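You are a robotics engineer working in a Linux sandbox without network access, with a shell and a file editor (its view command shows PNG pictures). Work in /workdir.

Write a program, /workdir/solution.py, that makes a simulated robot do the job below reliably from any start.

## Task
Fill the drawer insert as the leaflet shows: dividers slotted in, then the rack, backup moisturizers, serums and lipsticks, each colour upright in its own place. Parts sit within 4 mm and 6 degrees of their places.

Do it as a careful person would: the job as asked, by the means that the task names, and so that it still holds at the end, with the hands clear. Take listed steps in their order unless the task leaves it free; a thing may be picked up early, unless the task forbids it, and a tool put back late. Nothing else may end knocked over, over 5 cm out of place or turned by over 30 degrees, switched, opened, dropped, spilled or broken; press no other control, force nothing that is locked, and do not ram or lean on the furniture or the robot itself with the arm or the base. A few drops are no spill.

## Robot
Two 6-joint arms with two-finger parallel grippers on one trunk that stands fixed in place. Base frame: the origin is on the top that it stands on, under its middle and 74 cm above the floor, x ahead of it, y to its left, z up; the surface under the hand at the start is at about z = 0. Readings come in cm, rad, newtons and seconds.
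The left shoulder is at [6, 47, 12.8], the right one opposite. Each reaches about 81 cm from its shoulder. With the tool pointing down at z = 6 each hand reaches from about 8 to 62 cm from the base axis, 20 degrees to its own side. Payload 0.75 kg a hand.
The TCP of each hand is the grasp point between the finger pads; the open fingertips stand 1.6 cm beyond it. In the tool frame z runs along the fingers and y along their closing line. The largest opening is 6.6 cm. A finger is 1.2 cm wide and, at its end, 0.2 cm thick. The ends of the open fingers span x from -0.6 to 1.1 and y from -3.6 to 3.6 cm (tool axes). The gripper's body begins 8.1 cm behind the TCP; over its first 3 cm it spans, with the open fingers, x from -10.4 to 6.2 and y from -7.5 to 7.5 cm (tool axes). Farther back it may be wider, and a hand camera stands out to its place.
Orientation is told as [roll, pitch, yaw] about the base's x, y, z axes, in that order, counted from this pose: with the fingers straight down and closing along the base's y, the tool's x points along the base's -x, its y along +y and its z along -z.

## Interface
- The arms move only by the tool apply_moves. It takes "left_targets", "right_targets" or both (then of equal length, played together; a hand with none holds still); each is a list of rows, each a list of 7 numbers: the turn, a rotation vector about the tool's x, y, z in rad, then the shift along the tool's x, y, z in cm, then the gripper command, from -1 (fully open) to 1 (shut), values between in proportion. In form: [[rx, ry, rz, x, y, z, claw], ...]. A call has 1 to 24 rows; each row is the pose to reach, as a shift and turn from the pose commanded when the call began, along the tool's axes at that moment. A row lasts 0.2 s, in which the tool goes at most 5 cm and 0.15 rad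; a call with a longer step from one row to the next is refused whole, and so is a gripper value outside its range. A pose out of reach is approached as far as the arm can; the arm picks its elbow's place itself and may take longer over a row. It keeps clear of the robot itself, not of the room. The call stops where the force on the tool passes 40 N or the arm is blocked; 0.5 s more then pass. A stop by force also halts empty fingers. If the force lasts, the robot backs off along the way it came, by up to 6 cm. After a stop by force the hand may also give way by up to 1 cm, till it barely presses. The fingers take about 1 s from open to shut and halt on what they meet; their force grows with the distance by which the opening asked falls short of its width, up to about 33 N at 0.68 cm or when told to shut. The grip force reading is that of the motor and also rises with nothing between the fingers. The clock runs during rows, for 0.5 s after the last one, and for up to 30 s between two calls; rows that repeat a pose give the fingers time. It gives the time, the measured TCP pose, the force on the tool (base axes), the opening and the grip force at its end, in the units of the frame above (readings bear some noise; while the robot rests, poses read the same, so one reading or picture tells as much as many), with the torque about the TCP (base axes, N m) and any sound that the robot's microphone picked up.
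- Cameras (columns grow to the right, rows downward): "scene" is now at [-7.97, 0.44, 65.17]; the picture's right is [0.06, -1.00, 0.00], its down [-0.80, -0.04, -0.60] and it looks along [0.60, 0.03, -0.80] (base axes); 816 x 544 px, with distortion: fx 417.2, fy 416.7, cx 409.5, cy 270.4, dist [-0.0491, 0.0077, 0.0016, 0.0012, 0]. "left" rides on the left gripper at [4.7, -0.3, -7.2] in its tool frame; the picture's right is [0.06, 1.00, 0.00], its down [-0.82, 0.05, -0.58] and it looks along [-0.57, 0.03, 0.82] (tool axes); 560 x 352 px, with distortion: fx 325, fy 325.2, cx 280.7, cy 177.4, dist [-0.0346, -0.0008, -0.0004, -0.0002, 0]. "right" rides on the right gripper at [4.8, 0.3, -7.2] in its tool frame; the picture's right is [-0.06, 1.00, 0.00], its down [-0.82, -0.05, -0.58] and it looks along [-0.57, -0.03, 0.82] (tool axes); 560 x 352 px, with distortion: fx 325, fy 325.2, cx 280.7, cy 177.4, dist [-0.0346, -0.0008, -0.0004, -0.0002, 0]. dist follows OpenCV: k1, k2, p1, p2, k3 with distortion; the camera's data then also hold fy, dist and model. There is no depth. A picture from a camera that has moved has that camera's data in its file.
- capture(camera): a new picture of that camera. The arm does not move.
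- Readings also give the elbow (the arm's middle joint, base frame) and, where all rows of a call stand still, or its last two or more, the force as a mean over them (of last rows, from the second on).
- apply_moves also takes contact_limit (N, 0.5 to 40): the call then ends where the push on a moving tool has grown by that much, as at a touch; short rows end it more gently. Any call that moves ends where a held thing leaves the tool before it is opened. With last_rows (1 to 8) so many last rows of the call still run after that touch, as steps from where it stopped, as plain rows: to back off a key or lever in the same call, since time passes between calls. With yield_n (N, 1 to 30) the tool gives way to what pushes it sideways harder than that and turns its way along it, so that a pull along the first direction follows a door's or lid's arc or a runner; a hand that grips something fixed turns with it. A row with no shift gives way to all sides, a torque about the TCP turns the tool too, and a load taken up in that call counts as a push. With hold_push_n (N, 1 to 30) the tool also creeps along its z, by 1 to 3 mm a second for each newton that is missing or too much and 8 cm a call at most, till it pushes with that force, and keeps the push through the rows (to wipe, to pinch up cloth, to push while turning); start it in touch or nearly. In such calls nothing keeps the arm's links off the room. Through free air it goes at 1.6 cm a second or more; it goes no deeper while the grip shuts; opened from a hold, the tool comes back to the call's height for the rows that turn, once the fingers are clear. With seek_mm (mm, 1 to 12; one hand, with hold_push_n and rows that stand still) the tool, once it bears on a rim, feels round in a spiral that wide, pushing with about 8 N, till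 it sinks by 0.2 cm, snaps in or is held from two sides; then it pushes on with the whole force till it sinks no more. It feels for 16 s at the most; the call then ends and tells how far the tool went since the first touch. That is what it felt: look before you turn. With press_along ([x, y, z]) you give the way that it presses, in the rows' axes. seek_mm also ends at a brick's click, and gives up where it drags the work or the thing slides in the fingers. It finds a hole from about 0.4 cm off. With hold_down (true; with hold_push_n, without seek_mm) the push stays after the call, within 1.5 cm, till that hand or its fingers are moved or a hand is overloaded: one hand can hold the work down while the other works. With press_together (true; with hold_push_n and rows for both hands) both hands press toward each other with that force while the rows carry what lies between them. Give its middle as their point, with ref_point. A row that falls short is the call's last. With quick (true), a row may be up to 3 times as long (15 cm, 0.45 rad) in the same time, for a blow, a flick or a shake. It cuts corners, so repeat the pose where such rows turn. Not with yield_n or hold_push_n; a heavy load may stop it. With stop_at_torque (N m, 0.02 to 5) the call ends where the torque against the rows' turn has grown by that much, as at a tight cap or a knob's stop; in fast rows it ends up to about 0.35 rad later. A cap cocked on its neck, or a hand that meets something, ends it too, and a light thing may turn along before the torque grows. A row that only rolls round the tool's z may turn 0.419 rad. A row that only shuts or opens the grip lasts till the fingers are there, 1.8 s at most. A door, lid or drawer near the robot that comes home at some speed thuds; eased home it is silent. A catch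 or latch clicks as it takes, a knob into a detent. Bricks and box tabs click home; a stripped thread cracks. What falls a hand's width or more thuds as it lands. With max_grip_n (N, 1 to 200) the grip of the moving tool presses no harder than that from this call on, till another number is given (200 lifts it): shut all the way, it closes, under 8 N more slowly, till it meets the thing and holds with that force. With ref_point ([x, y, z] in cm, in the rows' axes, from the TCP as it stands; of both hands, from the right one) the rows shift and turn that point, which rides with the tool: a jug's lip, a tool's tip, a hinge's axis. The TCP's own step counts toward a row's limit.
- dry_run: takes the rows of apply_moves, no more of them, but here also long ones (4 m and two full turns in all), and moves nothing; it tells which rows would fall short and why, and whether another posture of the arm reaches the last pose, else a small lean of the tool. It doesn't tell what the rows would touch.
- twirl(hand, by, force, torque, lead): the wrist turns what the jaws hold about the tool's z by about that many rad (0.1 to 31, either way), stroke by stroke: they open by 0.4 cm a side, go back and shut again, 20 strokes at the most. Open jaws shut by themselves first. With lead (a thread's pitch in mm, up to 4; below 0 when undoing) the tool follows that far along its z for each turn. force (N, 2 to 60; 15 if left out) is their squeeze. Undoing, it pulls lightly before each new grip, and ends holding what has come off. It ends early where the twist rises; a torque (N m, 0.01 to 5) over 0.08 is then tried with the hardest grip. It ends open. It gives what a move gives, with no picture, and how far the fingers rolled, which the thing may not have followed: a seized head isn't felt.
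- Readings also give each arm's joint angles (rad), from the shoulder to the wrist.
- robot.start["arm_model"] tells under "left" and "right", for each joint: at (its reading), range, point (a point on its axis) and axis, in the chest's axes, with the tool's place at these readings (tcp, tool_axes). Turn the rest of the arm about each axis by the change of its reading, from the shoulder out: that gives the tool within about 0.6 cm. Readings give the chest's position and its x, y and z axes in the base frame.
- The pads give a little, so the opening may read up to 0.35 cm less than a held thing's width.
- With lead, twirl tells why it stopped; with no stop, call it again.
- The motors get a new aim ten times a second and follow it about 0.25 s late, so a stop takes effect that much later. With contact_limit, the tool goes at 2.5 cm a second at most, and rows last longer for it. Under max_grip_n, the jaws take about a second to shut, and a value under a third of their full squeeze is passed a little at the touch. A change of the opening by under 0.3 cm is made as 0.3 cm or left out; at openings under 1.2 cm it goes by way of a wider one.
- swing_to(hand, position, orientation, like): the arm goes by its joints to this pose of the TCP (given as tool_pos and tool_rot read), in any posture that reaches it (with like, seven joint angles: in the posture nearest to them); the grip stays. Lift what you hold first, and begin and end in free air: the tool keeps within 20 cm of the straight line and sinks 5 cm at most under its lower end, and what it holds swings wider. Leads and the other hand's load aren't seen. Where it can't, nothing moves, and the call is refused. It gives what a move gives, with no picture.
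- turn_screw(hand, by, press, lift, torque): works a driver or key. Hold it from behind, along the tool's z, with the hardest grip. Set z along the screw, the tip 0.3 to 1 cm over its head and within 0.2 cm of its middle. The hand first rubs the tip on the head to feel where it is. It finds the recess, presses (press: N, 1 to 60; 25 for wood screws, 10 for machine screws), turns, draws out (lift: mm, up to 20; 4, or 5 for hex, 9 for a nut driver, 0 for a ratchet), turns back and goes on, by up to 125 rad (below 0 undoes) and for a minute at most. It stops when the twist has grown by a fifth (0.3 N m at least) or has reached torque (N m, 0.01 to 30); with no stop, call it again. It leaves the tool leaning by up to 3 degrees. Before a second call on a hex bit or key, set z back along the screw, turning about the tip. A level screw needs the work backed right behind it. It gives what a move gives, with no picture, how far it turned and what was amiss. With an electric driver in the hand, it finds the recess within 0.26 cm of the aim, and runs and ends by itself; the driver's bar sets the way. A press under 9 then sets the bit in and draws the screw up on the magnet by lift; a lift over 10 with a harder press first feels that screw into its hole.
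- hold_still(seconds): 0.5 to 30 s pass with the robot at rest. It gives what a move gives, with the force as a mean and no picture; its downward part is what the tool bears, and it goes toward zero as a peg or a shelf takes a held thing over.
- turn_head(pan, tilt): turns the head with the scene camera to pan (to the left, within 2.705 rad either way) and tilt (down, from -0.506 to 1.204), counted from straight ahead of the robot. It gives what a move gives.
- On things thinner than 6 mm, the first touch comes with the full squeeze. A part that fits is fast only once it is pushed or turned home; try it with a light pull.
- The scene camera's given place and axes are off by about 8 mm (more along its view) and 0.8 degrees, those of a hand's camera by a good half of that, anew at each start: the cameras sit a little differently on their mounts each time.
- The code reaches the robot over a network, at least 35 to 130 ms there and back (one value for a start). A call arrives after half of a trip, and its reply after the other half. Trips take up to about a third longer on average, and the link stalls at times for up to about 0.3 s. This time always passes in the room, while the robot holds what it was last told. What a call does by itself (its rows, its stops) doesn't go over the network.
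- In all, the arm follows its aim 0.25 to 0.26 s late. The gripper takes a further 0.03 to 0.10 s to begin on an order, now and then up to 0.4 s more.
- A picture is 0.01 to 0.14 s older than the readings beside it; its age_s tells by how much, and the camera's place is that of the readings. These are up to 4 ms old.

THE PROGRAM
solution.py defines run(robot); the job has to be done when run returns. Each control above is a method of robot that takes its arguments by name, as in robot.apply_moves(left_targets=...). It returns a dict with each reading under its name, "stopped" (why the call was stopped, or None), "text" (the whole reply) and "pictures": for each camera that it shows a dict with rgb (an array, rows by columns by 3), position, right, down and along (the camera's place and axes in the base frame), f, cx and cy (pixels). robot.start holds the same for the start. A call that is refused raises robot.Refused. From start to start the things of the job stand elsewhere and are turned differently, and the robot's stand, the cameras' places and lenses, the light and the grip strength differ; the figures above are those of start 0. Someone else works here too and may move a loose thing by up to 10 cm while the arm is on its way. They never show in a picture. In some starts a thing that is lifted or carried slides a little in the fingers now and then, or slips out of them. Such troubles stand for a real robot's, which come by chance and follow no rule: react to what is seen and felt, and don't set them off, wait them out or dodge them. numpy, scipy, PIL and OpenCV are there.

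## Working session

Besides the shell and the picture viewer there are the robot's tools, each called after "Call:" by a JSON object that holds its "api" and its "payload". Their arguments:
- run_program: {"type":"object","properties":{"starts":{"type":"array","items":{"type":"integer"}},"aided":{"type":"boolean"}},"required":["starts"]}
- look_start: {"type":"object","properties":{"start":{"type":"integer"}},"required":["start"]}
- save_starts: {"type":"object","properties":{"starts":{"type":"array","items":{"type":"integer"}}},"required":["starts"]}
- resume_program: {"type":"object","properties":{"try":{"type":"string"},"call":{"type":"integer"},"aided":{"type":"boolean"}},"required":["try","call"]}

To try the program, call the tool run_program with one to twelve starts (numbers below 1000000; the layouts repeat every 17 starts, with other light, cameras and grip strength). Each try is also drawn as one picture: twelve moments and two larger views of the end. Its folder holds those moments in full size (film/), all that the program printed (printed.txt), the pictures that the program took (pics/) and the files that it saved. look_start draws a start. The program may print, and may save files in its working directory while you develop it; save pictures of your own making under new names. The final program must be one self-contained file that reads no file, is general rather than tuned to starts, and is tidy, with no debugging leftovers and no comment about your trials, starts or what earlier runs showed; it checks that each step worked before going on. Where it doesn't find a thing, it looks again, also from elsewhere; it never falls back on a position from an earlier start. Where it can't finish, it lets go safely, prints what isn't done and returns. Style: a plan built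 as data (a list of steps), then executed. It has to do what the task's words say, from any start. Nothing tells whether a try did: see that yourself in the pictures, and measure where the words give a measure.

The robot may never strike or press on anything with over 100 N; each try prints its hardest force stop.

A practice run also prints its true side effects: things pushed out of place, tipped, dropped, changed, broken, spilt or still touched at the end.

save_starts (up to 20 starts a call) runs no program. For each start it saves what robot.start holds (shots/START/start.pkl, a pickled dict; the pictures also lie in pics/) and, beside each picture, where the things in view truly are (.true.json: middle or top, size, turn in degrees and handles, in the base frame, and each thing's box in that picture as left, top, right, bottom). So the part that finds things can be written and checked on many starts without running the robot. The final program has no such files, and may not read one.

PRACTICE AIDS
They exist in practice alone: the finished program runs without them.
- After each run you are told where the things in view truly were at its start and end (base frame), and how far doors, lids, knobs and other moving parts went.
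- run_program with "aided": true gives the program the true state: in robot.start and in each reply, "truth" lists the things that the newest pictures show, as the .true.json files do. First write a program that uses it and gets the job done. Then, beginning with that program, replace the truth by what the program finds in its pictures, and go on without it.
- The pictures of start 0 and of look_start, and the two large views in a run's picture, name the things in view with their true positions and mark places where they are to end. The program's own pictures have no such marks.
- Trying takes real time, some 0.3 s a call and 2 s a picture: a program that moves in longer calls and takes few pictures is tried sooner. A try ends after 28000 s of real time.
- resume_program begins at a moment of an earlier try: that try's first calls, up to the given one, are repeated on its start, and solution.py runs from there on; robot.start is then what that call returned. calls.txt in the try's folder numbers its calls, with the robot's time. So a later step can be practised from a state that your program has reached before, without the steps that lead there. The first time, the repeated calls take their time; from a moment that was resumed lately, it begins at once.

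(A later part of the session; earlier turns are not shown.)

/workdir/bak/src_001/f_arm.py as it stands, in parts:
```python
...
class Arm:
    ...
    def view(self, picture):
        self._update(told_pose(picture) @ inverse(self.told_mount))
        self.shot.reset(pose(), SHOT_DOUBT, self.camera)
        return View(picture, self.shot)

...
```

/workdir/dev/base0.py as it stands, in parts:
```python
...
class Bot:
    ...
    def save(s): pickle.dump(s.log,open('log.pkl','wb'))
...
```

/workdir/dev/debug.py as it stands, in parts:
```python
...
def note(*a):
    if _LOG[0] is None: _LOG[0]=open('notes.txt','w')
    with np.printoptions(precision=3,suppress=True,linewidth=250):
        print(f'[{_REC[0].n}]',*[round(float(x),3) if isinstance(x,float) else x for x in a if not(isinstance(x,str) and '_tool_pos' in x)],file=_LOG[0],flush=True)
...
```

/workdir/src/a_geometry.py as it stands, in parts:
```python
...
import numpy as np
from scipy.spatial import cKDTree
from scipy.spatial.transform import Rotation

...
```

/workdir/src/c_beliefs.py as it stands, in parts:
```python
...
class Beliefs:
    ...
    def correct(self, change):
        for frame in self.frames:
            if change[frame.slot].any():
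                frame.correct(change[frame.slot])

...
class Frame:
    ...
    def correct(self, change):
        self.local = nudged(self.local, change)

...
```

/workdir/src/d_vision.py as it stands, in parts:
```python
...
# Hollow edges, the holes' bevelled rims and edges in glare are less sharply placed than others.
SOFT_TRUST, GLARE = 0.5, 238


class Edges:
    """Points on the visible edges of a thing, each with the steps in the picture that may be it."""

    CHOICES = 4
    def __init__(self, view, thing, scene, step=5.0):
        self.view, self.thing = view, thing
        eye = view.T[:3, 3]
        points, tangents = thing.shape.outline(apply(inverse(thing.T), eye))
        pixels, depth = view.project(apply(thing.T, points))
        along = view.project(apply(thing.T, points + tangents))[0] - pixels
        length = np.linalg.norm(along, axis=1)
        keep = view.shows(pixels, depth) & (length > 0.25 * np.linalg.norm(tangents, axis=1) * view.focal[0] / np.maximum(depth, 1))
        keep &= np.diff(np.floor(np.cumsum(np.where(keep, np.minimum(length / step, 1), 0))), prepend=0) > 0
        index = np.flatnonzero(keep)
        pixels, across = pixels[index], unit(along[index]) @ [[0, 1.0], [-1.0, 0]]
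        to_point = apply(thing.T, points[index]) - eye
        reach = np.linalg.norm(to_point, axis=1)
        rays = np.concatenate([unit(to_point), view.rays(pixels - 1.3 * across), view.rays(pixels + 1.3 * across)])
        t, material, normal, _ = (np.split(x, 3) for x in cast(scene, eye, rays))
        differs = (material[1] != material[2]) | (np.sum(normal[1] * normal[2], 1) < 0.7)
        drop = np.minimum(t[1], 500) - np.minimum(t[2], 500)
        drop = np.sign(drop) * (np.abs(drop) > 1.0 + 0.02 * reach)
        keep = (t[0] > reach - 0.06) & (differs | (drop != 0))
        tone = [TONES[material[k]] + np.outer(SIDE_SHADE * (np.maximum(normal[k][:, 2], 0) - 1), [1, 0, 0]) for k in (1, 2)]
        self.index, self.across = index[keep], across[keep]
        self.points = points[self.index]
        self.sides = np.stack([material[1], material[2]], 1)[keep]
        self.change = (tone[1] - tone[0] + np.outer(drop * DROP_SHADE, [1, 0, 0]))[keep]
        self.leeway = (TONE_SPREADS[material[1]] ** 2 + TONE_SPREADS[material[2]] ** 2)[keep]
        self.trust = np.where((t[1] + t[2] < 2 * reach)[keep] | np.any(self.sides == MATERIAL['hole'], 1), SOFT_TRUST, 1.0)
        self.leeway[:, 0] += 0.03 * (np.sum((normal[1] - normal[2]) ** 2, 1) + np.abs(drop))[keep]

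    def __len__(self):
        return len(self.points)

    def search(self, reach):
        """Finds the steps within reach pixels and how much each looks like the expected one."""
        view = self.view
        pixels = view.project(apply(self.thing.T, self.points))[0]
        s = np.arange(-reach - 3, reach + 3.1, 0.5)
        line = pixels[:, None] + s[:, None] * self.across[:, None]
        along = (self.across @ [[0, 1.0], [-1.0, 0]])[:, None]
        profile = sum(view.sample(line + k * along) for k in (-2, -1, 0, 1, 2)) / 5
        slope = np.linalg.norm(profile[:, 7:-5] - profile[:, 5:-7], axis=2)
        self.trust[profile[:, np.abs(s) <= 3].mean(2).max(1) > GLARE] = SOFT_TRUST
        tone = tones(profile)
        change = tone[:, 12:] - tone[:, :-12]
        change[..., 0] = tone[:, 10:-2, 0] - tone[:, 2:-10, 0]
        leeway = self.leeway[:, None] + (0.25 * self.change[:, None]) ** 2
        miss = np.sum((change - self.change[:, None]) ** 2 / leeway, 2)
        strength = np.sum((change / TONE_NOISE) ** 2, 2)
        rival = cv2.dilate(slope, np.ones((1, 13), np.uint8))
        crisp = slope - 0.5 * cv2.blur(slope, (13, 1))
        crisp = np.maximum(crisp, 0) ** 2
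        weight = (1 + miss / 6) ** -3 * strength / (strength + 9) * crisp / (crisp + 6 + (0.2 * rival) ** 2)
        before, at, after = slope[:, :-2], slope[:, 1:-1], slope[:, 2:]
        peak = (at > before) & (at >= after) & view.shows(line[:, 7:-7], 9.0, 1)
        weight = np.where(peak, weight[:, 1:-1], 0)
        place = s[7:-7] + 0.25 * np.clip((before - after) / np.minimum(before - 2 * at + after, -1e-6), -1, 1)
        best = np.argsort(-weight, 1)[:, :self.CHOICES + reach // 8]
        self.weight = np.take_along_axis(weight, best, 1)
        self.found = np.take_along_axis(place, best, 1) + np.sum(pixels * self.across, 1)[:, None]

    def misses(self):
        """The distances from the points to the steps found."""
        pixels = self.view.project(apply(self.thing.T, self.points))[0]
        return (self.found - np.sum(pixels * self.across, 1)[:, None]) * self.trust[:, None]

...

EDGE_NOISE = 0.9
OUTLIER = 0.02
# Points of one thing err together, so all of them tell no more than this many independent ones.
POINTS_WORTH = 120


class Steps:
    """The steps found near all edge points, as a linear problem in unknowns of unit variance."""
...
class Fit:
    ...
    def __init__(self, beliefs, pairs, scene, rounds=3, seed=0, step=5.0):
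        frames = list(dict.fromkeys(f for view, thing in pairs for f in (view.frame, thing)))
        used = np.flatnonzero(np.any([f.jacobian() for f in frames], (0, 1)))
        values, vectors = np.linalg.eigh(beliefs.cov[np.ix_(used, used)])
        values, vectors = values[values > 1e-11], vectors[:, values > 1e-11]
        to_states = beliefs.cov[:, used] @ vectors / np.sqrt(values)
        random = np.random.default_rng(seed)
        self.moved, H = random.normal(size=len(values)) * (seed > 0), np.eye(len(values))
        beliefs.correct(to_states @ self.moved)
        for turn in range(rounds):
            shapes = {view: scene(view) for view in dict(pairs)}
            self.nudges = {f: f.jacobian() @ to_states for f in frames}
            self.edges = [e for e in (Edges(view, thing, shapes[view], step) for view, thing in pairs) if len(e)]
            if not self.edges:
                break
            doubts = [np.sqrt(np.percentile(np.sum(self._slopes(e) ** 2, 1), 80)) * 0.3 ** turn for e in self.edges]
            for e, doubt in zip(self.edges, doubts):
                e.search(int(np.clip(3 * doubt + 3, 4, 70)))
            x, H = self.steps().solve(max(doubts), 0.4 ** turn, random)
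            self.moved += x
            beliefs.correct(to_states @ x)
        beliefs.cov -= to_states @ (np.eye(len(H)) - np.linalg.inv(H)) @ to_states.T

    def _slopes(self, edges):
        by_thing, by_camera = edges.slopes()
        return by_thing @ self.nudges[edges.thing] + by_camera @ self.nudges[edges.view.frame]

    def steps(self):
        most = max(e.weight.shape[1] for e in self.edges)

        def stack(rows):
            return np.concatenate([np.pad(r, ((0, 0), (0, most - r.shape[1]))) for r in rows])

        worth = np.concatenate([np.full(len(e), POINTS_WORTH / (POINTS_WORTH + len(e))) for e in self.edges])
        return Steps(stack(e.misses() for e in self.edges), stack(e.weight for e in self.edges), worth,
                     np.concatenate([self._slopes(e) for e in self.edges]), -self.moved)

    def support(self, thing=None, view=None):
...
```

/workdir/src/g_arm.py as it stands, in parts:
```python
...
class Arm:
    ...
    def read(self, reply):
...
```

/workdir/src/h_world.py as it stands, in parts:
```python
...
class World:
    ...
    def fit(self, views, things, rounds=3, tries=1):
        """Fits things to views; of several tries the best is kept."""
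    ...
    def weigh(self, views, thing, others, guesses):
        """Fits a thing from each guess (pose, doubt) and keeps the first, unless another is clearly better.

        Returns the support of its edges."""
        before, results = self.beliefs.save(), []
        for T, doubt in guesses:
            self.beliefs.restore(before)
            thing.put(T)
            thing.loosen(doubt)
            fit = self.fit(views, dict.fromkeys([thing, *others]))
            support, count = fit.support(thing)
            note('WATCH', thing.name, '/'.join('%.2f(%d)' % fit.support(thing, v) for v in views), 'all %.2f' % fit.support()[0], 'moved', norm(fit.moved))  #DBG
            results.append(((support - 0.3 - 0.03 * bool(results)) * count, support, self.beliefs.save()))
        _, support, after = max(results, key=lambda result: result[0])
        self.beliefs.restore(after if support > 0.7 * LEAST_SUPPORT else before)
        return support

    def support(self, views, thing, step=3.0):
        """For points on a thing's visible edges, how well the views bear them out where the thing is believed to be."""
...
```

```bash
cd /workdir && grep -n "def cast" -A32 src/b_models.py && python3 - <<'E'
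def sub(p,a,b):
    s=open(p).read();assert s.count(a)==1,(p,a,s.count(a));open(p,'w').write(s.replace(a,b))
p='src/d_vision.py'
sub(p,"SOFT_TRUST, GLARE = 0.5, 238\n","""SOFT_TRUST, GLARE = 0.5, 238
# How far the tones may be off where the picture is overexposed.
GLARE_SPREAD = np.array([0.3, 0.15, 0.1])
# How much thicker or thinner a thing may look than its model: in pixels, and in cm.
SWELL = (0.3, 0.012)
""")
sub(p,"t, material, normal, _ = (np.split","t, material, normal, owner = (np.split")
sub(p,"""        self.leeway[:, 0] += 0.03 * (np.sum((normal[1] - normal[2]) ** 2, 1) + np.abs(drop))[keep]
""","""        self.leeway[:, 0] += 0.03 * (np.sum((normal[1] - normal[2]) ** 2, 1) + np.abs(drop))[keep]
        own = np.array([placed.shape is thing.shape for placed in scene] + [False], float)
        self.swell = ((own[owner[1]] - own[owner[2]]) * np.hypot(SWELL[0], SWELL[1] * view.focal[0] / reach))[keep]
""")
sub(p,"""        leeway = self.leeway[:, None] + (0.25 * self.change[:, None]) ** 2
""","""        glare = np.clip((profile.max(2, keepdims=True) - GLARE) / 12, 0, 1)
        leeway = self.leeway[:, None] + (0.25 * self.change[:, None]) ** 2 + (np.maximum(glare[:, 12:], glare[:, :-12]) * GLARE_SPREAD) ** 2
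""")
sub(p,"""    def __len__(self):
        return len(self.points)
""","""    def __len__(self):
        return len(self.points)

    @property
    def worth(self):
        return POINTS_WORTH / (POINTS_WORTH + len(self))
""")
sub(p,"""            self.moved += x
            beliefs.correct(to_states @ x)
        beliefs.cov -= to_states @ (np.eye(len(H)) - np.linalg.inv(H)) @ to_states.T
""","""            self.moved += x[:size]
            beliefs.correct(to_states @ x[:size])
            for e, swelling in zip(self.edges, x[size:]):
                e.found -= swelling * e.swell[:, None]
        beliefs.cov -= to_states @ (np.eye(size) - np.linalg.inv(H)[:size, :size]) @ to_states.T
""")
sub(p,"""        random = np.random.default_rng(seed)
        self.moved, H = random.normal(size=len(values)) * (seed > 0), np.eye(len(values))
""","""        random, size = np.random.default_rng(seed), len(values)
        self.moved, H = random.normal(size=size) * (seed > 0), np.eye(size)
""")
sub(p,"""        worth = np.concatenate([np.full(len(e), POINTS_WORTH / (POINTS_WORTH + len(e))) for e in self.edges])
        return Steps(stack(e.misses() for e in self.edges), stack(e.weight for e in self.edges), worth,
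                     np.concatenate([self._slopes(e) for e in self.edges]), -self.moved)
""","""        worth = np.concatenate([np.full(len(e), e.worth) for e in self.edges])
        J = np.c_[np.concatenate([self._slopes(e) for e in self.edges]), block_diag(*[e.swell * e.trust for e in self.edges]).T]
        return Steps(stack(e.misses() for e in self.edges), stack(e.weight for e in self.edges), worth,
                     J, np.pad(-self.moved, (0, len(self.edges))))

    def merit(self, thing, par):
        \"\"\"By how much the support of a thing's edges is above par, summed over what the points are worth.\"\"\"
        return sum(e.worth * np.sum(e.support() - par) for e in self.edges if e.thing is thing)
""")
sub(p,"""EDGE_NOISE = 0.9
OUTLIER = 0.02
# Points of one thing err together, so all of them tell no more than this many independent ones.
POINTS_WORTH = 120
""","""EDGE_NOISE = 0.9
OUTLIER = 0.02
""")
sub(p,"SWELL = (0.3, 0.012)\n","""SWELL = (0.3, 0.012)
# Points of one thing err together, so all of them tell no more than this many independent ones.
POINTS_WORTH = 120
""")
sub('src/a_geometry.py',"from scipy.spatial import cKDTree\n","from scipy.linalg import block_diag\nfrom scipy.spatial import cKDTree\n")
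p='src/h_world.py'
sub(p,"""            support, count = fit.support(thing)
            note('WATCH'""","""            note('WATCH'""")
sub(p,"results.append(((support - 0.3 - 0.03 * bool(results)) * count, support, self.beliefs.save()))","results.append((fit.merit(thing, 0.3 + 0.03 * bool(results)), fit.support(thing)[0], self.beliefs.save()))")
E
cat /tmp/bash_jobs.1000/02377184ca2c/stdout
```

```text
215:def cast(scene, origin, rays):
216-    """What the rays meet first in a list of placed shapes: distance, material, normal and index."""
217-    n = len(rays)
218-    depth, material = np.full(n, np.inf), np.full(n, MATERIAL['unknown'])
219-    normal, owner = np.tile(UP, (n, 1)), np.full(n, -1)
220-    for index, (shape, T) in enumerate(scene):
221-        R = T[:3, :3]
222-        to_middle = apply(T, shape.middle) - origin
223-        near = np.flatnonzero(to_middle @ to_middle - (rays @ to_middle) ** 2 < shape.radius ** 2)
224-        if len(near):
225-            for t, kind, facing in shape.hits((origin - T[:3, 3]) @ R, rays[near] @ R):
226-                closer = t < depth[near]
227-                at = near[closer]
228-                depth[at], material[at], normal[at], owner[at] = t[closer], kind[closer], facing[closer] @ R.T, index
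229-    return depth, material, normal, owner
230-
231-
022_start1 65 88 the long divider 2 is no longer in the fingers
022_start3 340 365 the short divider 3 is no longer in the fingers
022_start5 512 534 the fingers missed the rack
022_start10 148 174 the short divider 2 is no longer in the fingers
022_start0 181 187 not in sight where it was: short divider 1
022_start0 346 370 the short divider 2 is no longer in the fingers
022_start2 171 176 not in sight where it was: short divider 3
022_start2 393 397 not in sight where it was: short divider 2
022_start4 255 280 the short divider 3 is no longer in the fingers
022_start8 316 339 the short divider 3 is no longer in the fingers
[397] 397
long d above   31 | rms [0.05 0.06 0.06] z +0.03 max 0.17 tilt 0.5
long d down    35 | rms [0.06 0.07 0.14] z +0.01 max 0.78 tilt 0.8
long d hover   32 | rms [0.03 0.11 0.04] z +0.04 max 0.21 tilt 0.2
long d left    14 | rms [0.07 0.06 0.04] z +0.03 max 0.12 tilt 0.4
long d lifted  15 | rms [0.04 0.12 0.04] z +0.00 max 0.24 tilt 0.4
rack   above    8 | rms [0.03 0.09 0.07] z +0.06 max 0.18 tilt 0.5
rack   down     8 | rms [0.04 0.08 0.07] z +0.06 max 0.12 tilt 0.5
rack   hover   10 | rms [0.13 0.11 0.29] z +0.17 max 0.69 tilt 38.8
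rack   left     4 | rms [0.04 0.02 0.06] z +0.05 max 0.08 tilt 1.0
rack   lifted   4 | rms [0.08 0.16 0.08] z +0.03 max 0.23 tilt 0.8
short  above   56 | rms [0.09 0.08 0.12] z +0.07 max 0.62 tilt 0.9
short  down    56 | rms [0.07 0.07 0.07] z +0.04 max 0.36 tilt 0.7
short  hover   68 | rms [0.13 0.08 0.05] z +0.02 max 0.40 tilt 1.3
short  left    25 | rms [0.06 0.1  0.04] z +0.04 max 0.25 tilt 0.5
short  lifted  31 | rms [0.13 0.09 0.17] z +0.00 max 0.51 tilt 1.5
```

```bash
cd /workdir && wc -l src/*.py && ls bak dev runs | head -120 && cat /tmp/bash_jobs.1000/02377184ca2c/stdout | tail -20
```

```text
   118 src/a_geometry.py
   231 src/b_models.py
    81 src/b_parts.py
    39 src/b_r_things.py
    98 src/c_beliefs.py
   262 src/d_vision.py
   229 src/e_finding.py
   113 src/f_hand.py
   177 src/g_arm.py
   266 src/h_world.py
   140 src/i_motion.py
   156 src/j_survey.py
    41 src/k_a_places.py
   242 src/k_grasps.py
    57 src/l_a_watching.py
   284 src/l_b_skills.py
   187 src/m_plan.py
  2721 total
bak:
src_001
src_002
src_003
src_004
src_005
src_006
src_007
src_008
src_009
src_010
src_011
src_012
src_013
src_014
src_015_untested

dev:
P.pkl
ag.sh
again.py
all22.sh
base0.py
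build.py
bundle.py
cache
calib_insert.py
calib_insert2.py
camposes.pkl
camposes.py
cmp.py
debug.py
fingers.py
gaps.py
left.py
lib.py
mont.py
n.sh
ov.py
peek.py
plot.py
pp.py
r.py
relays.py
replay.py
rerun.py
s.py
shapes.py
t1.py
t10.py
t11.py
t12.py
t13.py
t14.py
t15.py
t16.py
t17.py
t18.py
t19.py
t2.py
t20.py
t21.py
t22.py
t23.py
t24.py
t25.py
t26.py
t27.py
t28.py
t3.py
t30.py
t31.py
t32.py
t33.py
t34.py
t35.py
t36.py
t37.py
t38.py
t39.py
t4.py
t40.py
t41.py
t42.py
t43.py
t44.py
t45.py
t46.py
t5.py
t6.py
t7.py
t8.py
t9.py
tab.py
truecams.pkl
x_all.py
x_collect.py
x_d1.py
x_drop.py
x_long.py
x_noise.py
x_one.py
x_probe.py
x_probe2.py
x_survey.py

runs:
002_start11
003_start2
004_start1
004_start3
004_start5
005_start1
005_start2
005_start3
006_start1
006_start3
007_start0
007_start4
008_start0
022_start2 171 176 not in sight where it was: short divider 3
022_start2 393 397 not in sight where it was: short divider 2
022_start4 255 280 the short divider 3 is no longer in the fingers
022_start8 316 339 the short divider 3 is no longer in the fingers
[397] 397
long d above   31 | rms [0.05 0.06 0.06] z +0.03 max 0.17 tilt 0.5
long d down    35 | rms [0.06 0.07 0.14] z +0.01 max 0.78 tilt 0.8
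long d hover   32 | rms [0.03 0.11 0.04] z +0.04 max 0.21 tilt 0.2
long d left    14 | rms [0.07 0.06 0.04] z +0.03 max 0.12 tilt 0.4
long d lifted  15 | rms [0.04 0.12 0.04] z +0.00 max 0.24 tilt 0.4
rack   above    8 | rms [0.03 0.09 0.07] z +0.06 max 0.18 tilt 0.5
rack   down     8 | rms [0.04 0.08 0.07] z +0.06 max 0.12 tilt 0.5
rack   hover   10 | rms [0.13 0.11 0.29] z +0.17 max 0.69 tilt 38.8
rack   left     4 | rms [0.04 0.02 0.06] z +0.05 max 0.08 tilt 1.0
rack   lifted   4 | rms [0.08 0.16 0.08] z +0.03 max 0.23 tilt 0.8
short  above   56 | rms [0.09 0.08 0.12] z +0.07 max 0.62 tilt 0.9
short  down    56 | rms [0.07 0.07 0.07] z +0.04 max 0.36 tilt 0.7
short  hover   68 | rms [0.13 0.08 0.05] z +0.02 max 0.40 tilt 1.3
short  left    25 | rms [0.06 0.1  0.04] z +0.04 max 0.25 tilt 0.5
short  lifted  31 | rms [0.13 0.09 0.17] z +0.00 max 0.51 tilt 1.5
```

```bash
cd /workdir && cat src/a_geometry.py src/b_models.py src/b_parts.py src/b_r_things.py
```

```text
from collections import namedtuple
from functools import cache
from itertools import chain, islice, product

import cv2
import numpy as np
from scipy.linalg import block_diag
from scipy.spatial import cKDTree
from scipy.spatial.transform import Rotation

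# ----------------------------------------------------------------------------
# Poses (4 x 4 matrices, cm and rad)
# ----------------------------------------------------------------------------

UP = np.array([0.0, 0.0, 1.0])
TOOL_DOWN = np.diag([-1.0, 1.0, -1.0])


def rot_x(a):
    c, s = np.cos(a), np.sin(a)
    return np.array([[1.0, 0, 0], [0, c, -s], [0, s, c]])


def rot_y(a):
    c, s = np.cos(a), np.sin(a)
    return np.array([[c, 0, s], [0, 1.0, 0], [-s, 0, c]])


def rot_z(a):
    c, s = np.cos(a), np.sin(a)
    return np.array([[c, -s, 0], [s, c, 0], [0, 0, 1.0]])


def rot_exp(w):
    return cv2.Rodrigues(np.array(w, float))[0]


def rot_log(R):
    return Rotation.from_matrix(R).as_rotvec()


def pose(p=(0, 0, 0), R=None):
    T = np.eye(4)
    T[:3, 3] = p
    if R is not None:
        T[:3, :3] = R
    return T


def inverse(T):
    return pose(-T[:3, :3].T @ T[:3, 3], T[:3, :3].T)


def squared(T):
    """The pose with its axes made square to each other."""
    u, _, vt = np.linalg.svd(T[:3, :3])
    return pose(T[:3, 3], u @ vt)


def apply(T, points):
    return np.asarray(points, float) @ T[:3, :3].T + T[:3, 3]


def shifted(T, d):
    return pose(T[:3, 3] + d, T[:3, :3])


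def nudged(T, d):
    """T shifted by d[:3] and turned about its origin by d[3:], both in the outer axes."""
    return pose(T[:3, 3] + d[:3], rot_exp(d[3:]) @ T[:3, :3])


def offset(T, base):
    """The nudge that takes base to T."""
    return np.r_[T[:3, 3] - base[:3, 3], rot_log(T[:3, :3] @ base[:3, :3].T)]


def lever(r):
    """Carries a nudge over to a point that lies r from the first one."""
    M = np.eye(6)
    M[:3, 3:] = [[0, r[2], -r[1]], [-r[2], 0, r[0]], [r[1], -r[0], 0]]
    return M


def unit(v):
    v = np.asarray(v, float)
    return v / np.maximum(np.linalg.norm(v, axis=-1, keepdims=True), 1e-12)


def norm(v):
    return float(np.linalg.norm(v))


def wrap(a):
    return (a + np.pi) % (2 * np.pi) - np.pi


def heading(v):
    return float(np.arctan2(v[1], v[0]))


def angle_between(a, b):
    return float(np.arccos(np.clip(unit(a) @ unit(b), -1, 1)))


def turn_onto(a, b):
    """The shortest rotation that takes direction a to direction b."""
    axis = np.cross(a, b)
    if norm(axis) < 1e-9:
        axis = np.cross(a, [0.6, 0.8, 0.1])
    return rot_exp(unit(axis) * angle_between(a, b))


def spread(shift, turn):
    """A covariance of a nudge from its standard deviations."""
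    return np.diag(np.r_[np.ones(3) * shift, np.ones(3) * turn] ** 2)


# ----------------------------------------------------------------------------
# What the things look like
# ----------------------------------------------------------------------------


def tones(rgb):
    """Log brightness, yellowness and redness: their differences don't depend on the light."""
    r, g, b = np.moveaxis(np.log(np.asarray(rgb, np.float32) + 12), -1, 0)
    return np.stack([(r + g + b) / 3, (r + g) / 2 - b, r - g], -1)


# The three tones of each material next to the grey mat, and how far they stray.
COLOURS = {
    'unknown': ((0.1, 0.05, 0.03), (0.8, 0.3, 0.25)),
    'table': ((0.35, 0.19, 0.14), (0.18, 0.05, 0.04)),
    'mat': ((0.03, 0.0, 0.0), (0.2, 0.035, 0.025)),
    'wood': ((0.33, 0.31, 0.15), (0.15, 0.05, 0.03)),
    'groove': ((-0.3, 0.4, 0.18), (0.4, 0.12, 0.06)),
    'label': ((-0.25, -0.07, -0.16), (0.2, 0.08, 0.07)),
    'divider': ((0.6, -0.04, -0.02), (0.2, 0.05, 0.03)),
    'holder': ((-0.2, 0.26, 0.15), (0.25, 0.07, 0.05)),
    'rack': ((0.58, -0.01, -0.005), (0.17, 0.04, 0.03)),
    'hole': ((-0.1, 0.01, 0.0), (0.45, 0.06, 0.04)),
    'robot': ((-0.7, -0.06, -0.03), (0.35, 0.07, 0.04)),
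    'stand': ((-0.4, -0.15, -0.07), (0.45, 0.13, 0.07)),
    'gold': ((0.2, 0.3, 0.1), (0.3, 0.2, 0.2)),
    'steel': ((0.2, 0.04, 0.02), (0.3, 0.1, 0.07)),
    'rubber': ((0.7, -0.04, -0.02), (0.18, 0.05, 0.04)),
    'white jar': ((0.68, -0.04, -0.02), (0.2, 0.04, 0.03)),
    'blue jar': ((-0.12, -0.58, -0.41), (0.22, 0.16, 0.13)),
    'pink jar': ((0.42, 0.02, 0.27), (0.2, 0.05, 0.06)),
    'green jar': ((-0.02, 0.06, -0.41), (0.22, 0.07, 0.11)),
    'brown serum': ((-0.25, 0.42, 0.34), (0.22, 0.14, 0.09)),
    'black serum': ((-0.42, -0.03, 0.0), (0.26, 0.045, 0.03)),
    'yellow serum': ((0.1, 0.92, 0.17), (0.22, 0.22, 0.06)),
    'teal serum': ((0.05, -0.3, -0.5), (0.24, 0.13, 0.2)),
    'red lipstick': ((-0.1, 0.37, 0.78), (0.22, 0.12, 0.22)),
    'pink lipstick': ((0.4, -0.01, 0.41), (0.22, 0.07, 0.11)),
    'orange lipstick': ((0.1, 0.75, 0.52), (0.22, 0.2, 0.09)),
    'purple lipstick': ((-0.1, -0.42, 0.31), (0.24, 0.13, 0.1)),
    'black lipstick': ((-0.45, -0.02, 0.0), (0.27, 0.06, 0.04)),
}
MATERIAL = {name: k for k, name in enumerate(COLOURS)}
TONES = np.array([c for c, _ in COLOURS.values()])
TONE_SPREADS = np.array([s for _, s in COLOURS.values()])
TONE_NOISE = np.array([0.025, 0.03, 0.025])
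SIDE_SHADE = 0.3
DROP_SHADE = 0.15


def block(material, x, y, z, x_end=None, y_end=None):
    """A box from its ranges. It tapers where other ranges are given for the end of its z range."""
    ends = [(z[0], x, y), (z[1], x_end or x, y_end or y)]
    ends.sort(key=lambda end: end[0])
    corners = [[[(a, b, level) for b in sorted(ys)] for a in sorted(xs)] for level, xs, ys in ends]
    return np.array(corners, float), MATERIAL[material]


def cone(material, z, radius, end_radius=None, x=0.0, y=0.0):
    """A cylinder or cone along z."""
    return np.array([x, y, z[0], z[1], radius, end_radius or radius], float), MATERIAL[material]


class Shape:
    """A solid made of blocks and cones."""

    GRAIN = 0.12

    def __init__(self, *solids):
        blocks, cones = ([s for s in solids if s[0].ndim == n] for n in (4, 1))
        self.corners = np.array([s[0] for s in blocks]).reshape(-1, 2, 2, 2, 3)
        self.cones = np.array([s[0] for s in cones]).reshape(-1, 6)
        self.block_materials, self.cone_materials = (np.array([s[1] for s in group], int) for group in (blocks, cones))
        self.planes = np.array([self._faces(c) for c in self.corners]).reshape(-1, 6, 4)
        points = list(self.corners.reshape(-1, 3))
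        for x, y, z0, z1, r0, r1 in self.cones:
            points += [(x - r0, y - r0, z0), (x + r0, y + r0, z0), (x - r1, y - r1, z1), (x + r1, y + r1, z1)]
        self.low, self.high = np.min(points, 0), np.max(points, 0)
        self.middle, self.radius = (self.low + self.high) / 2, norm(self.high - self.low) / 2
        self._fixed, self._skins = None, {}

    @staticmethod
    def _faces(corners):
        planes = []
        for axis in range(3):
            for side in (0, 1):
                face = np.take(corners, side, axis)
                normal = unit(np.cross(face[1, 1] - face[0, 0], face[1, 0] - face[0, 1]))
                normal *= np.sign(normal @ (face.mean((0, 1)) - corners.mean((0, 1, 2))))
                planes.append(np.r_[normal, normal @ face[0, 0]])
        return planes

    def _line(self, a, b):
        count = max(1, int(round(norm(b - a) / self.GRAIN)))
        t = (np.arange(count)[:, None] + 0.5) / count
        return a + t * (b - a), np.tile((b - a) / count, (count, 1))

    def _sharp_edges(self):
        for corners in self.corners:
            for axis in range(3):
                for a, b in zip(*np.moveaxis(corners, axis, 0).reshape(2, 4, 3)):
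                    if norm(b - a) > 0.25:
                        yield self._line(a, b)
        for x, y, z, r in dict.fromkeys((x, y, z, r) for x, y, *zr in self.cones for z, r in zip(zr[:2], zr[2:])):
            count = max(6, int(2 * np.pi * r / self.GRAIN))
            a = np.arange(count) * 2 * np.pi / count
            yield (np.c_[x + r * np.cos(a), y + r * np.sin(a), z + 0 * a],
                   np.c_[-np.sin(a), np.cos(a), 0 * a] * 2 * np.pi * r / count)

    def outline(self, eye):
        """Points on all edges and on the flanks as seen from eye, and the step along each."""
        if self._fixed is None:
            self._fixed = tuple(np.concatenate(x) for x in zip(*self._sharp_edges()))
        parts = [self._fixed]
        for x, y, z0, z1, r0, r1 in self.cones:
            level = (r0 + (r1 - r0) * (eye[2] - z0) / (z1 - z0)) / max(np.hypot(eye[0] - x, eye[1] - y), 1e-6)
            if abs(level) < 1 and z1 - z0 > 0.1:
                for a in heading(eye - [x, y, 0]) + np.array([1, -1]) * np.arccos(level):
                    out = np.array([np.cos(a), np.sin(a), 0])
                    parts.append(self._line([x, y, z0] + out * (r0 + 0.004), [x, y, z1] + out * (r1 + 0.004)))
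        return tuple(np.concatenate(x) for x in zip(*parts))

    def skin(self, spacing):
        """Points all over the surface."""
        if spacing not in self._skins:
            self._skins[spacing] = self._cover(spacing)
        return self._skins[spacing]

    def _cover(self, spacing):
        def steps(length):
            return np.linspace(0, 1, int(np.ceil(length / spacing)) + 1)

        points = []
        for corners in self.corners:
            grid = corners
            for axis in range(3):
                a, b = np.moveaxis(grid, axis, 0)
                t = steps(np.linalg.norm(b - a, axis=-1).max())[:, None, None, None]
                grid = np.moveaxis(a + t * (b - a), 0, axis)
            outside = np.ones(grid.shape[:3], bool)
            outside[1:-1, 1:-1, 1:-1] = False
            points.append(grid[outside])
        for x, y, z0, z1, r0, r1 in self.cones:
            rings = [(z0 + t * (z1 - z0), r0 + t * (r1 - r0)) for t in steps(z1 - z0)]
            rings += [(z, t * r) for z, r in ((z0, r0), (z1, r1)) for t in steps(r)[:-1]]
            for z, r in rings:
                a = steps(2 * np.pi * r) * 2 * np.pi
                points.append(np.c_[x + r * np.cos(a), y + r * np.sin(a), z + 0 * a])
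        return np.concatenate(points)

    def filling(self, count, random):
        """Points spread through the solids, half of them on their tops, and their materials."""
        points, volumes = [], []
        for corners in self.corners:
            grid = np.repeat(corners[None], count, 0)
            for most in (2, 1, 1):
                share = np.minimum(random.random((count,) + (1,) * (grid.ndim - 2)) * most, 1)
                grid = grid[:, 0] + share * (grid[:, 1] - grid[:, 0])
            points.append(grid)
            volumes.append(np.prod(np.ptp(corners.reshape(-1, 3), axis=0)))
        for x, y, z0, z1, r0, r1 in self.cones:
            share, a = np.minimum(random.random(count) * 2, 1), random.random(count) * 2 * np.pi
            r = (r0 + share * (r1 - r0)) * np.sqrt(random.random(count))
            points.append(np.c_[x + r * np.cos(a), y + r * np.sin(a), z0 + share * (z1 - z0)])
            volumes.append(np.pi * r0 * r1 * (z1 - z0))
        solid = np.searchsorted(np.cumsum(volumes) / np.sum(volumes), np.arange(1, count + 1) * 0.618034 % 1)
        return np.array(points)[solid, np.arange(count)], np.r_[self.block_materials, self.cone_materials][solid]

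    def _hit_blocks(self, origin, rays):
        normals = self.planes[..., :3]
        closing = (rays @ normals.reshape(-1, 3).T).reshape(len(rays), -1, 6)
        closing[np.abs(closing) < 1e-9] = 1e-9
        t = (self.planes[..., 3] - normals @ origin) / closing
        entries = np.where(closing < 0, t, -np.inf)
        enter, leave = entries.max(2), np.where(closing > 0, t, np.inf).min(2)
        enter = np.where((enter <= leave) & (enter > 0), enter, np.inf)
        rows, first = np.arange(len(rays)), enter.argmin(1)
        return enter[rows, first], self.block_materials[first], normals[first, entries[rows, first].argmax(1)]

    def _hit_cones(self, origin, rays):
        cx, cy, z0, z1, r0, r1 = self.cones.T
        slope = (r1 - r0) / (z1 - z0)
        ox, oy, r = origin[0] - cx, origin[1] - cy, r0 + slope * (origin[2] - z0)
        dx, dy, dz = (rays[:, k, None] for k in range(3))
        dz = np.where(np.abs(dz) < 1e-9, 1e-9, dz)
        a = dx * dx + dy * dy - (slope * dz) ** 2
        a = np.where(np.abs(a) < 1e-12, 1e-12, a)
        b = ox * dx + oy * dy - r * slope * dz
        disc = b * b - a * (ox * ox + oy * oy - r * r)
        side = (-b - np.sqrt(np.maximum(disc, 0))) / a
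        z = origin[2] + side * dz
        side = np.where((disc > 0) & (side > 0) & (z >= z0) & (z <= z1), side, np.inf)
        cap = (np.where(dz < 0, z1, z0) - origin[2]) / dz
        inside = (ox + cap * dx) ** 2 + (oy + cap * dy) ** 2 <= np.where(dz < 0, r1, r0) ** 2
        cap = np.where(inside & (cap > 0), cap, np.inf)
        enter = np.minimum(side, cap)
        rows, first = np.arange(len(rays)), enter.argmin(1)
        depth = enter[rows, first]
        at = origin + rays * np.where(np.isfinite(depth), depth, 0)[:, None]
        outward = unit(np.c_[unit(at[:, :2] - self.cones[first, :2]), -slope[first]])
        on_cap = cap[rows, first] < side[rows, first]
        return depth, self.cone_materials[first], np.where(on_cap[:, None], UP * -np.sign(dz), outward)

    def hits(self, origin, rays):
        """Distance, material and surface normal where the rays meet the blocks, and the cones."""
        if len(self.corners):
            yield self._hit_blocks(origin, rays)
        if len(self.cones):
            yield self._hit_cones(origin, rays)


Placed = namedtuple('Placed', 'shape T')


def cast(scene, origin, rays):
    """What the rays meet first in a list of placed shapes: distance, material, normal and index."""
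    n = len(rays)
    depth, material = np.full(n, np.inf), np.full(n, MATERIAL['unknown'])
    normal, owner = np.tile(UP, (n, 1)), np.full(n, -1)
    for index, (shape, T) in enumerate(scene):
        R = T[:3, :3]
        to_middle = apply(T, shape.middle) - origin
        near = np.flatnonzero(to_middle @ to_middle - (rays @ to_middle) ** 2 < shape.radius ** 2)
        if len(near):
            for t, kind, facing in shape.hits((origin - T[:3, 3]) @ R, rays[near] @ R):
                closer = t < depth[near]
                at = near[closer]
                depth[at], material[at], normal[at], owner[at] = t[closer], kind[closer], facing[closer] @ R.T, index
    return depth, material, normal, owner


# Every part has its origin under its middle. The insert's x points to its back wall.
PAINT = 0.004
RIM, FLOOR, SEAT = 3.7, 0.8, 0.88
OUTER, INNER = (10.3, 14.9), (9.42, 14.0)
GROOVE_DEPTH, GROOVE_HALF = 0.41, 0.237
LONG_GROOVES, SHORT_GROOVES = (2.755, -3.24), (7.1, 0.0, -7.1)
DIVIDER_HALF, DIVIDER_HEIGHT, NOTCH_HALF = 0.21, 2.8, 0.26
LONG_HALF, SHORT_HALF, SHORT_NOTCHES = 14.33, 7.05, (-5.9, 0.1)
RACK_HALF, RACK_HEIGHT, HOLE_PITCH, HOLE_FLOOR = (13.8, 2.32), 4.1, 5.2, 1.33
MAT_HALF, MAT_HEIGHT = (16.3, 43.7), 0.9
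HOLDER_HEIGHT, SLOT_HALF = 0.93, 0.3

Holder = namedtuple('Holder', 'holds length slots bars half')
HOLDERS = {'long holder': Holder('long divider', LONG_HALF, (1.72, -1.72), 10.6, 3.45),
           'short holder': Holder('short divider', SHORT_HALF, (3.5, 0.0, -3.5), 4.47, 5.25)}


def insert_shape():
    (X, Y), (x, y), tall, deep = OUTER, INNER, (0.07, RIM), (FLOOR, RIM + PAINT)
    solids = [block('wood', (-x, x), (-y, y), (0.07, FLOOR)), block('label', (-X - 0.03, -X), (-4.82, 4.82), (0.87, 2.96))]
    for s in (1, -1):
        solids += [block('wood', (s * x, s * X), (-Y, Y), tall), block('wood', (-X, X), (s * y, s * Y), tall)]
        solids += [block('groove', (g - GROOVE_HALF, g + GROOVE_HALF), (s * (y - PAINT), s * (y + GROOVE_DEPTH)), deep)
                   for g in LONG_GROOVES]
    solids += [block('groove', (x - PAINT, x + GROOVE_DEPTH), (g - GROOVE_HALF, g + GROOVE_HALF), deep) for g in SHORT_GROOVES]
    return Shape(*solids)


def divider_shape(half, notches, notches_up):
    halves = [(0.0, DIVIDER_HEIGHT / 2), (DIVIDER_HEIGHT / 2, DIVIDER_HEIGHT)]
    whole, notched = halves if notches_up else halves[::-1]
    ends = [-half] + [x + s * NOTCH_HALF for x in sorted(notches) for s in (-1, 1)] + [half]
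    across = (-DIVIDER_HALF, DIVIDER_HALF)
    return Shape(block('divider', (-half, half), across, whole),
                 *[block('divider', span, across, notched) for span in zip(ends[::2], ends[1::2])])


def rack_shape():
    (x, y), z = RACK_HALF, RACK_HEIGHT
    return Shape(block('rack', (-x, x), (-y, y), (0.0, z)),
                 *[cone('hole', (z - 0.05, z + 0.05), 1.13, x=k * HOLE_PITCH) for k in range(-2, 3)])


def jar_shape(paint):
    return Shape(cone(paint, (0.15, 3.0), 2.66), cone(paint, (3.0, 4.7), 2.7), cone(paint, (4.7, 4.8), 2.7, 2.6))


def serum_shape(paint):
    return Shape(cone(paint, (0.07, 5.1), 1.79), cone(paint, (5.1, 5.8), 1.79, 1.02), cone('steel', (5.8, 7.05), 1.02),
                 cone('rubber', (7.05, 8.45), 0.57), cone('rubber', (8.45, 9.0), 0.57, 0.35))


def lipstick_shape(paint):
    return Shape(cone(paint, (0.0, 2.72), 0.89), cone('gold', (2.72, 3.27), 0.92), cone(paint, (3.27, 7.43), 0.92))


def holder_shape(holder, filled=False):
    ends = [-holder.half] + [y + s * SLOT_HALF for y in sorted(holder.slots) for s in (-1, 1)] + [holder.half]
    bars = [block('holder', (x - 0.8, x + 0.8), span, (0.0, HOLDER_HEIGHT))
            for x in (holder.bars, -holder.bars) for span in zip(ends[::2], ends[1::2])]
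    dividers = [block('divider', (-holder.length, holder.length), (y - DIVIDER_HALF, y + DIVIDER_HALF), (0.0, DIVIDER_HEIGHT))
                for y in holder.slots]
    return Shape(*bars, *dividers * filled)


def mat_shape():
    x, y = MAT_HALF
    return Shape(block('mat', (-x, x), (-y, y), (MAT_HEIGHT - 0.1, MAT_HEIGHT)))


# The work place, from the middle of the mat: the table, the leaflet and the bin behind it, and a wall to the left.
TABLE = Shape(block('table', (-41.0, 37.0), (-60.5, 57.5), (-3.0, 0.0)))
FURNITURE = [Shape(block('unknown', (17.1, 39.0), (6.5, 53.5), (0.0, 28.0), (30.0, 39.0))),
             Shape(block('unknown', (20.6, 42.0), (-63.5, -25.5), (0.0, 13.0), (17.6, 44.0), (-65.5, -21.5)))]
WALL = 58.0
WORK_AREA = np.array([[1.0, -70.0], [64.0, 66.0]])

# The camera's stand and the feet of the arms.
FEET = [Shape(cone('stand', (0.0, 1.5), 5.6), block('stand', (-3.0, 3.5), (-3.2, 3.2), (1.5, 45.0), (-14.0, -8.0)))]
FEET += [Shape(cone('robot', (0.0, 1.2), 11.2, x=6.0, y=y), cone('robot', (1.2, 16.0), 6.3, x=6.0, y=y),
               block('robot', (-13.0, 0.0), (y - 5.5, y + 5.5), (0.0, 9.0))) for y in (47.0, -47.0)]
# A stance is a way to rest on a level surface: the turn from upright, and the origin's height.
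Stance = namedtuple('Stance', 'R lift')
UPRIGHT = Stance(np.eye(3), 0.0)


def lying(radius):
    return Stance(rot_y(np.pi / 2), radius)


def flat(half):
    return [Stance(rot_x(s * np.pi / 2), half) for s in (1, -1)]


# build makes the shape from a name; turns counts the yaws that look alike (0 for round things).
Kind = namedtuple('Kind', 'build stances turns')
KINDS = {
    'mat': Kind(lambda name: mat_shape(), [UPRIGHT], 2),
    'insert': Kind(lambda name: insert_shape(), [UPRIGHT], 1),
    'rack': Kind(lambda name: rack_shape(), [UPRIGHT, *flat(RACK_HALF[1])], 2),
    'long divider': Kind(lambda name: divider_shape(LONG_HALF, SHORT_GROOVES, True), [UPRIGHT, *flat(DIVIDER_HALF)], 2),
    'short divider': Kind(lambda name: divider_shape(SHORT_HALF, SHORT_NOTCHES, False), [UPRIGHT, *flat(DIVIDER_HALF)], 1),
    'long holder': Kind(lambda name: holder_shape(HOLDERS[name]), [UPRIGHT], 2),
    'short holder': Kind(lambda name: holder_shape(HOLDERS[name]), [UPRIGHT], 2),
    'jar': Kind(jar_shape, [UPRIGHT, lying(2.7)], 0),
    'serum': Kind(serum_shape, [UPRIGHT, lying(1.79)], 0),
    'lipstick': Kind(lipstick_shape, [UPRIGHT, lying(0.92)], 0),
}

# The leaflet's colours, from left to right.
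JARS = ('white', 'blue', 'pink', 'green')
SERUMS = ('brown', 'black', 'yellow', 'teal')
LIPSTICKS = ('red', 'pink', 'orange', 'purple', 'black')

# The names and kinds of all things, large ones first.
INVENTORY = ([(kind, kind) for kind in ('mat', 'insert', 'rack')]
             + [(f'{c} jar', 'jar') for c in JARS]
             + [(kind, kind) for kind in HOLDERS] + [(f'long divider {k}', 'long divider') for k in (1, 2)]
             + [(f'short divider {k}', 'short divider') for k in (1, 2, 3)]
             + [(f'{c} serum', 'serum') for c in SERUMS] + [(f'{c} lipstick', 'lipstick') for c in LIPSTICKS])
```

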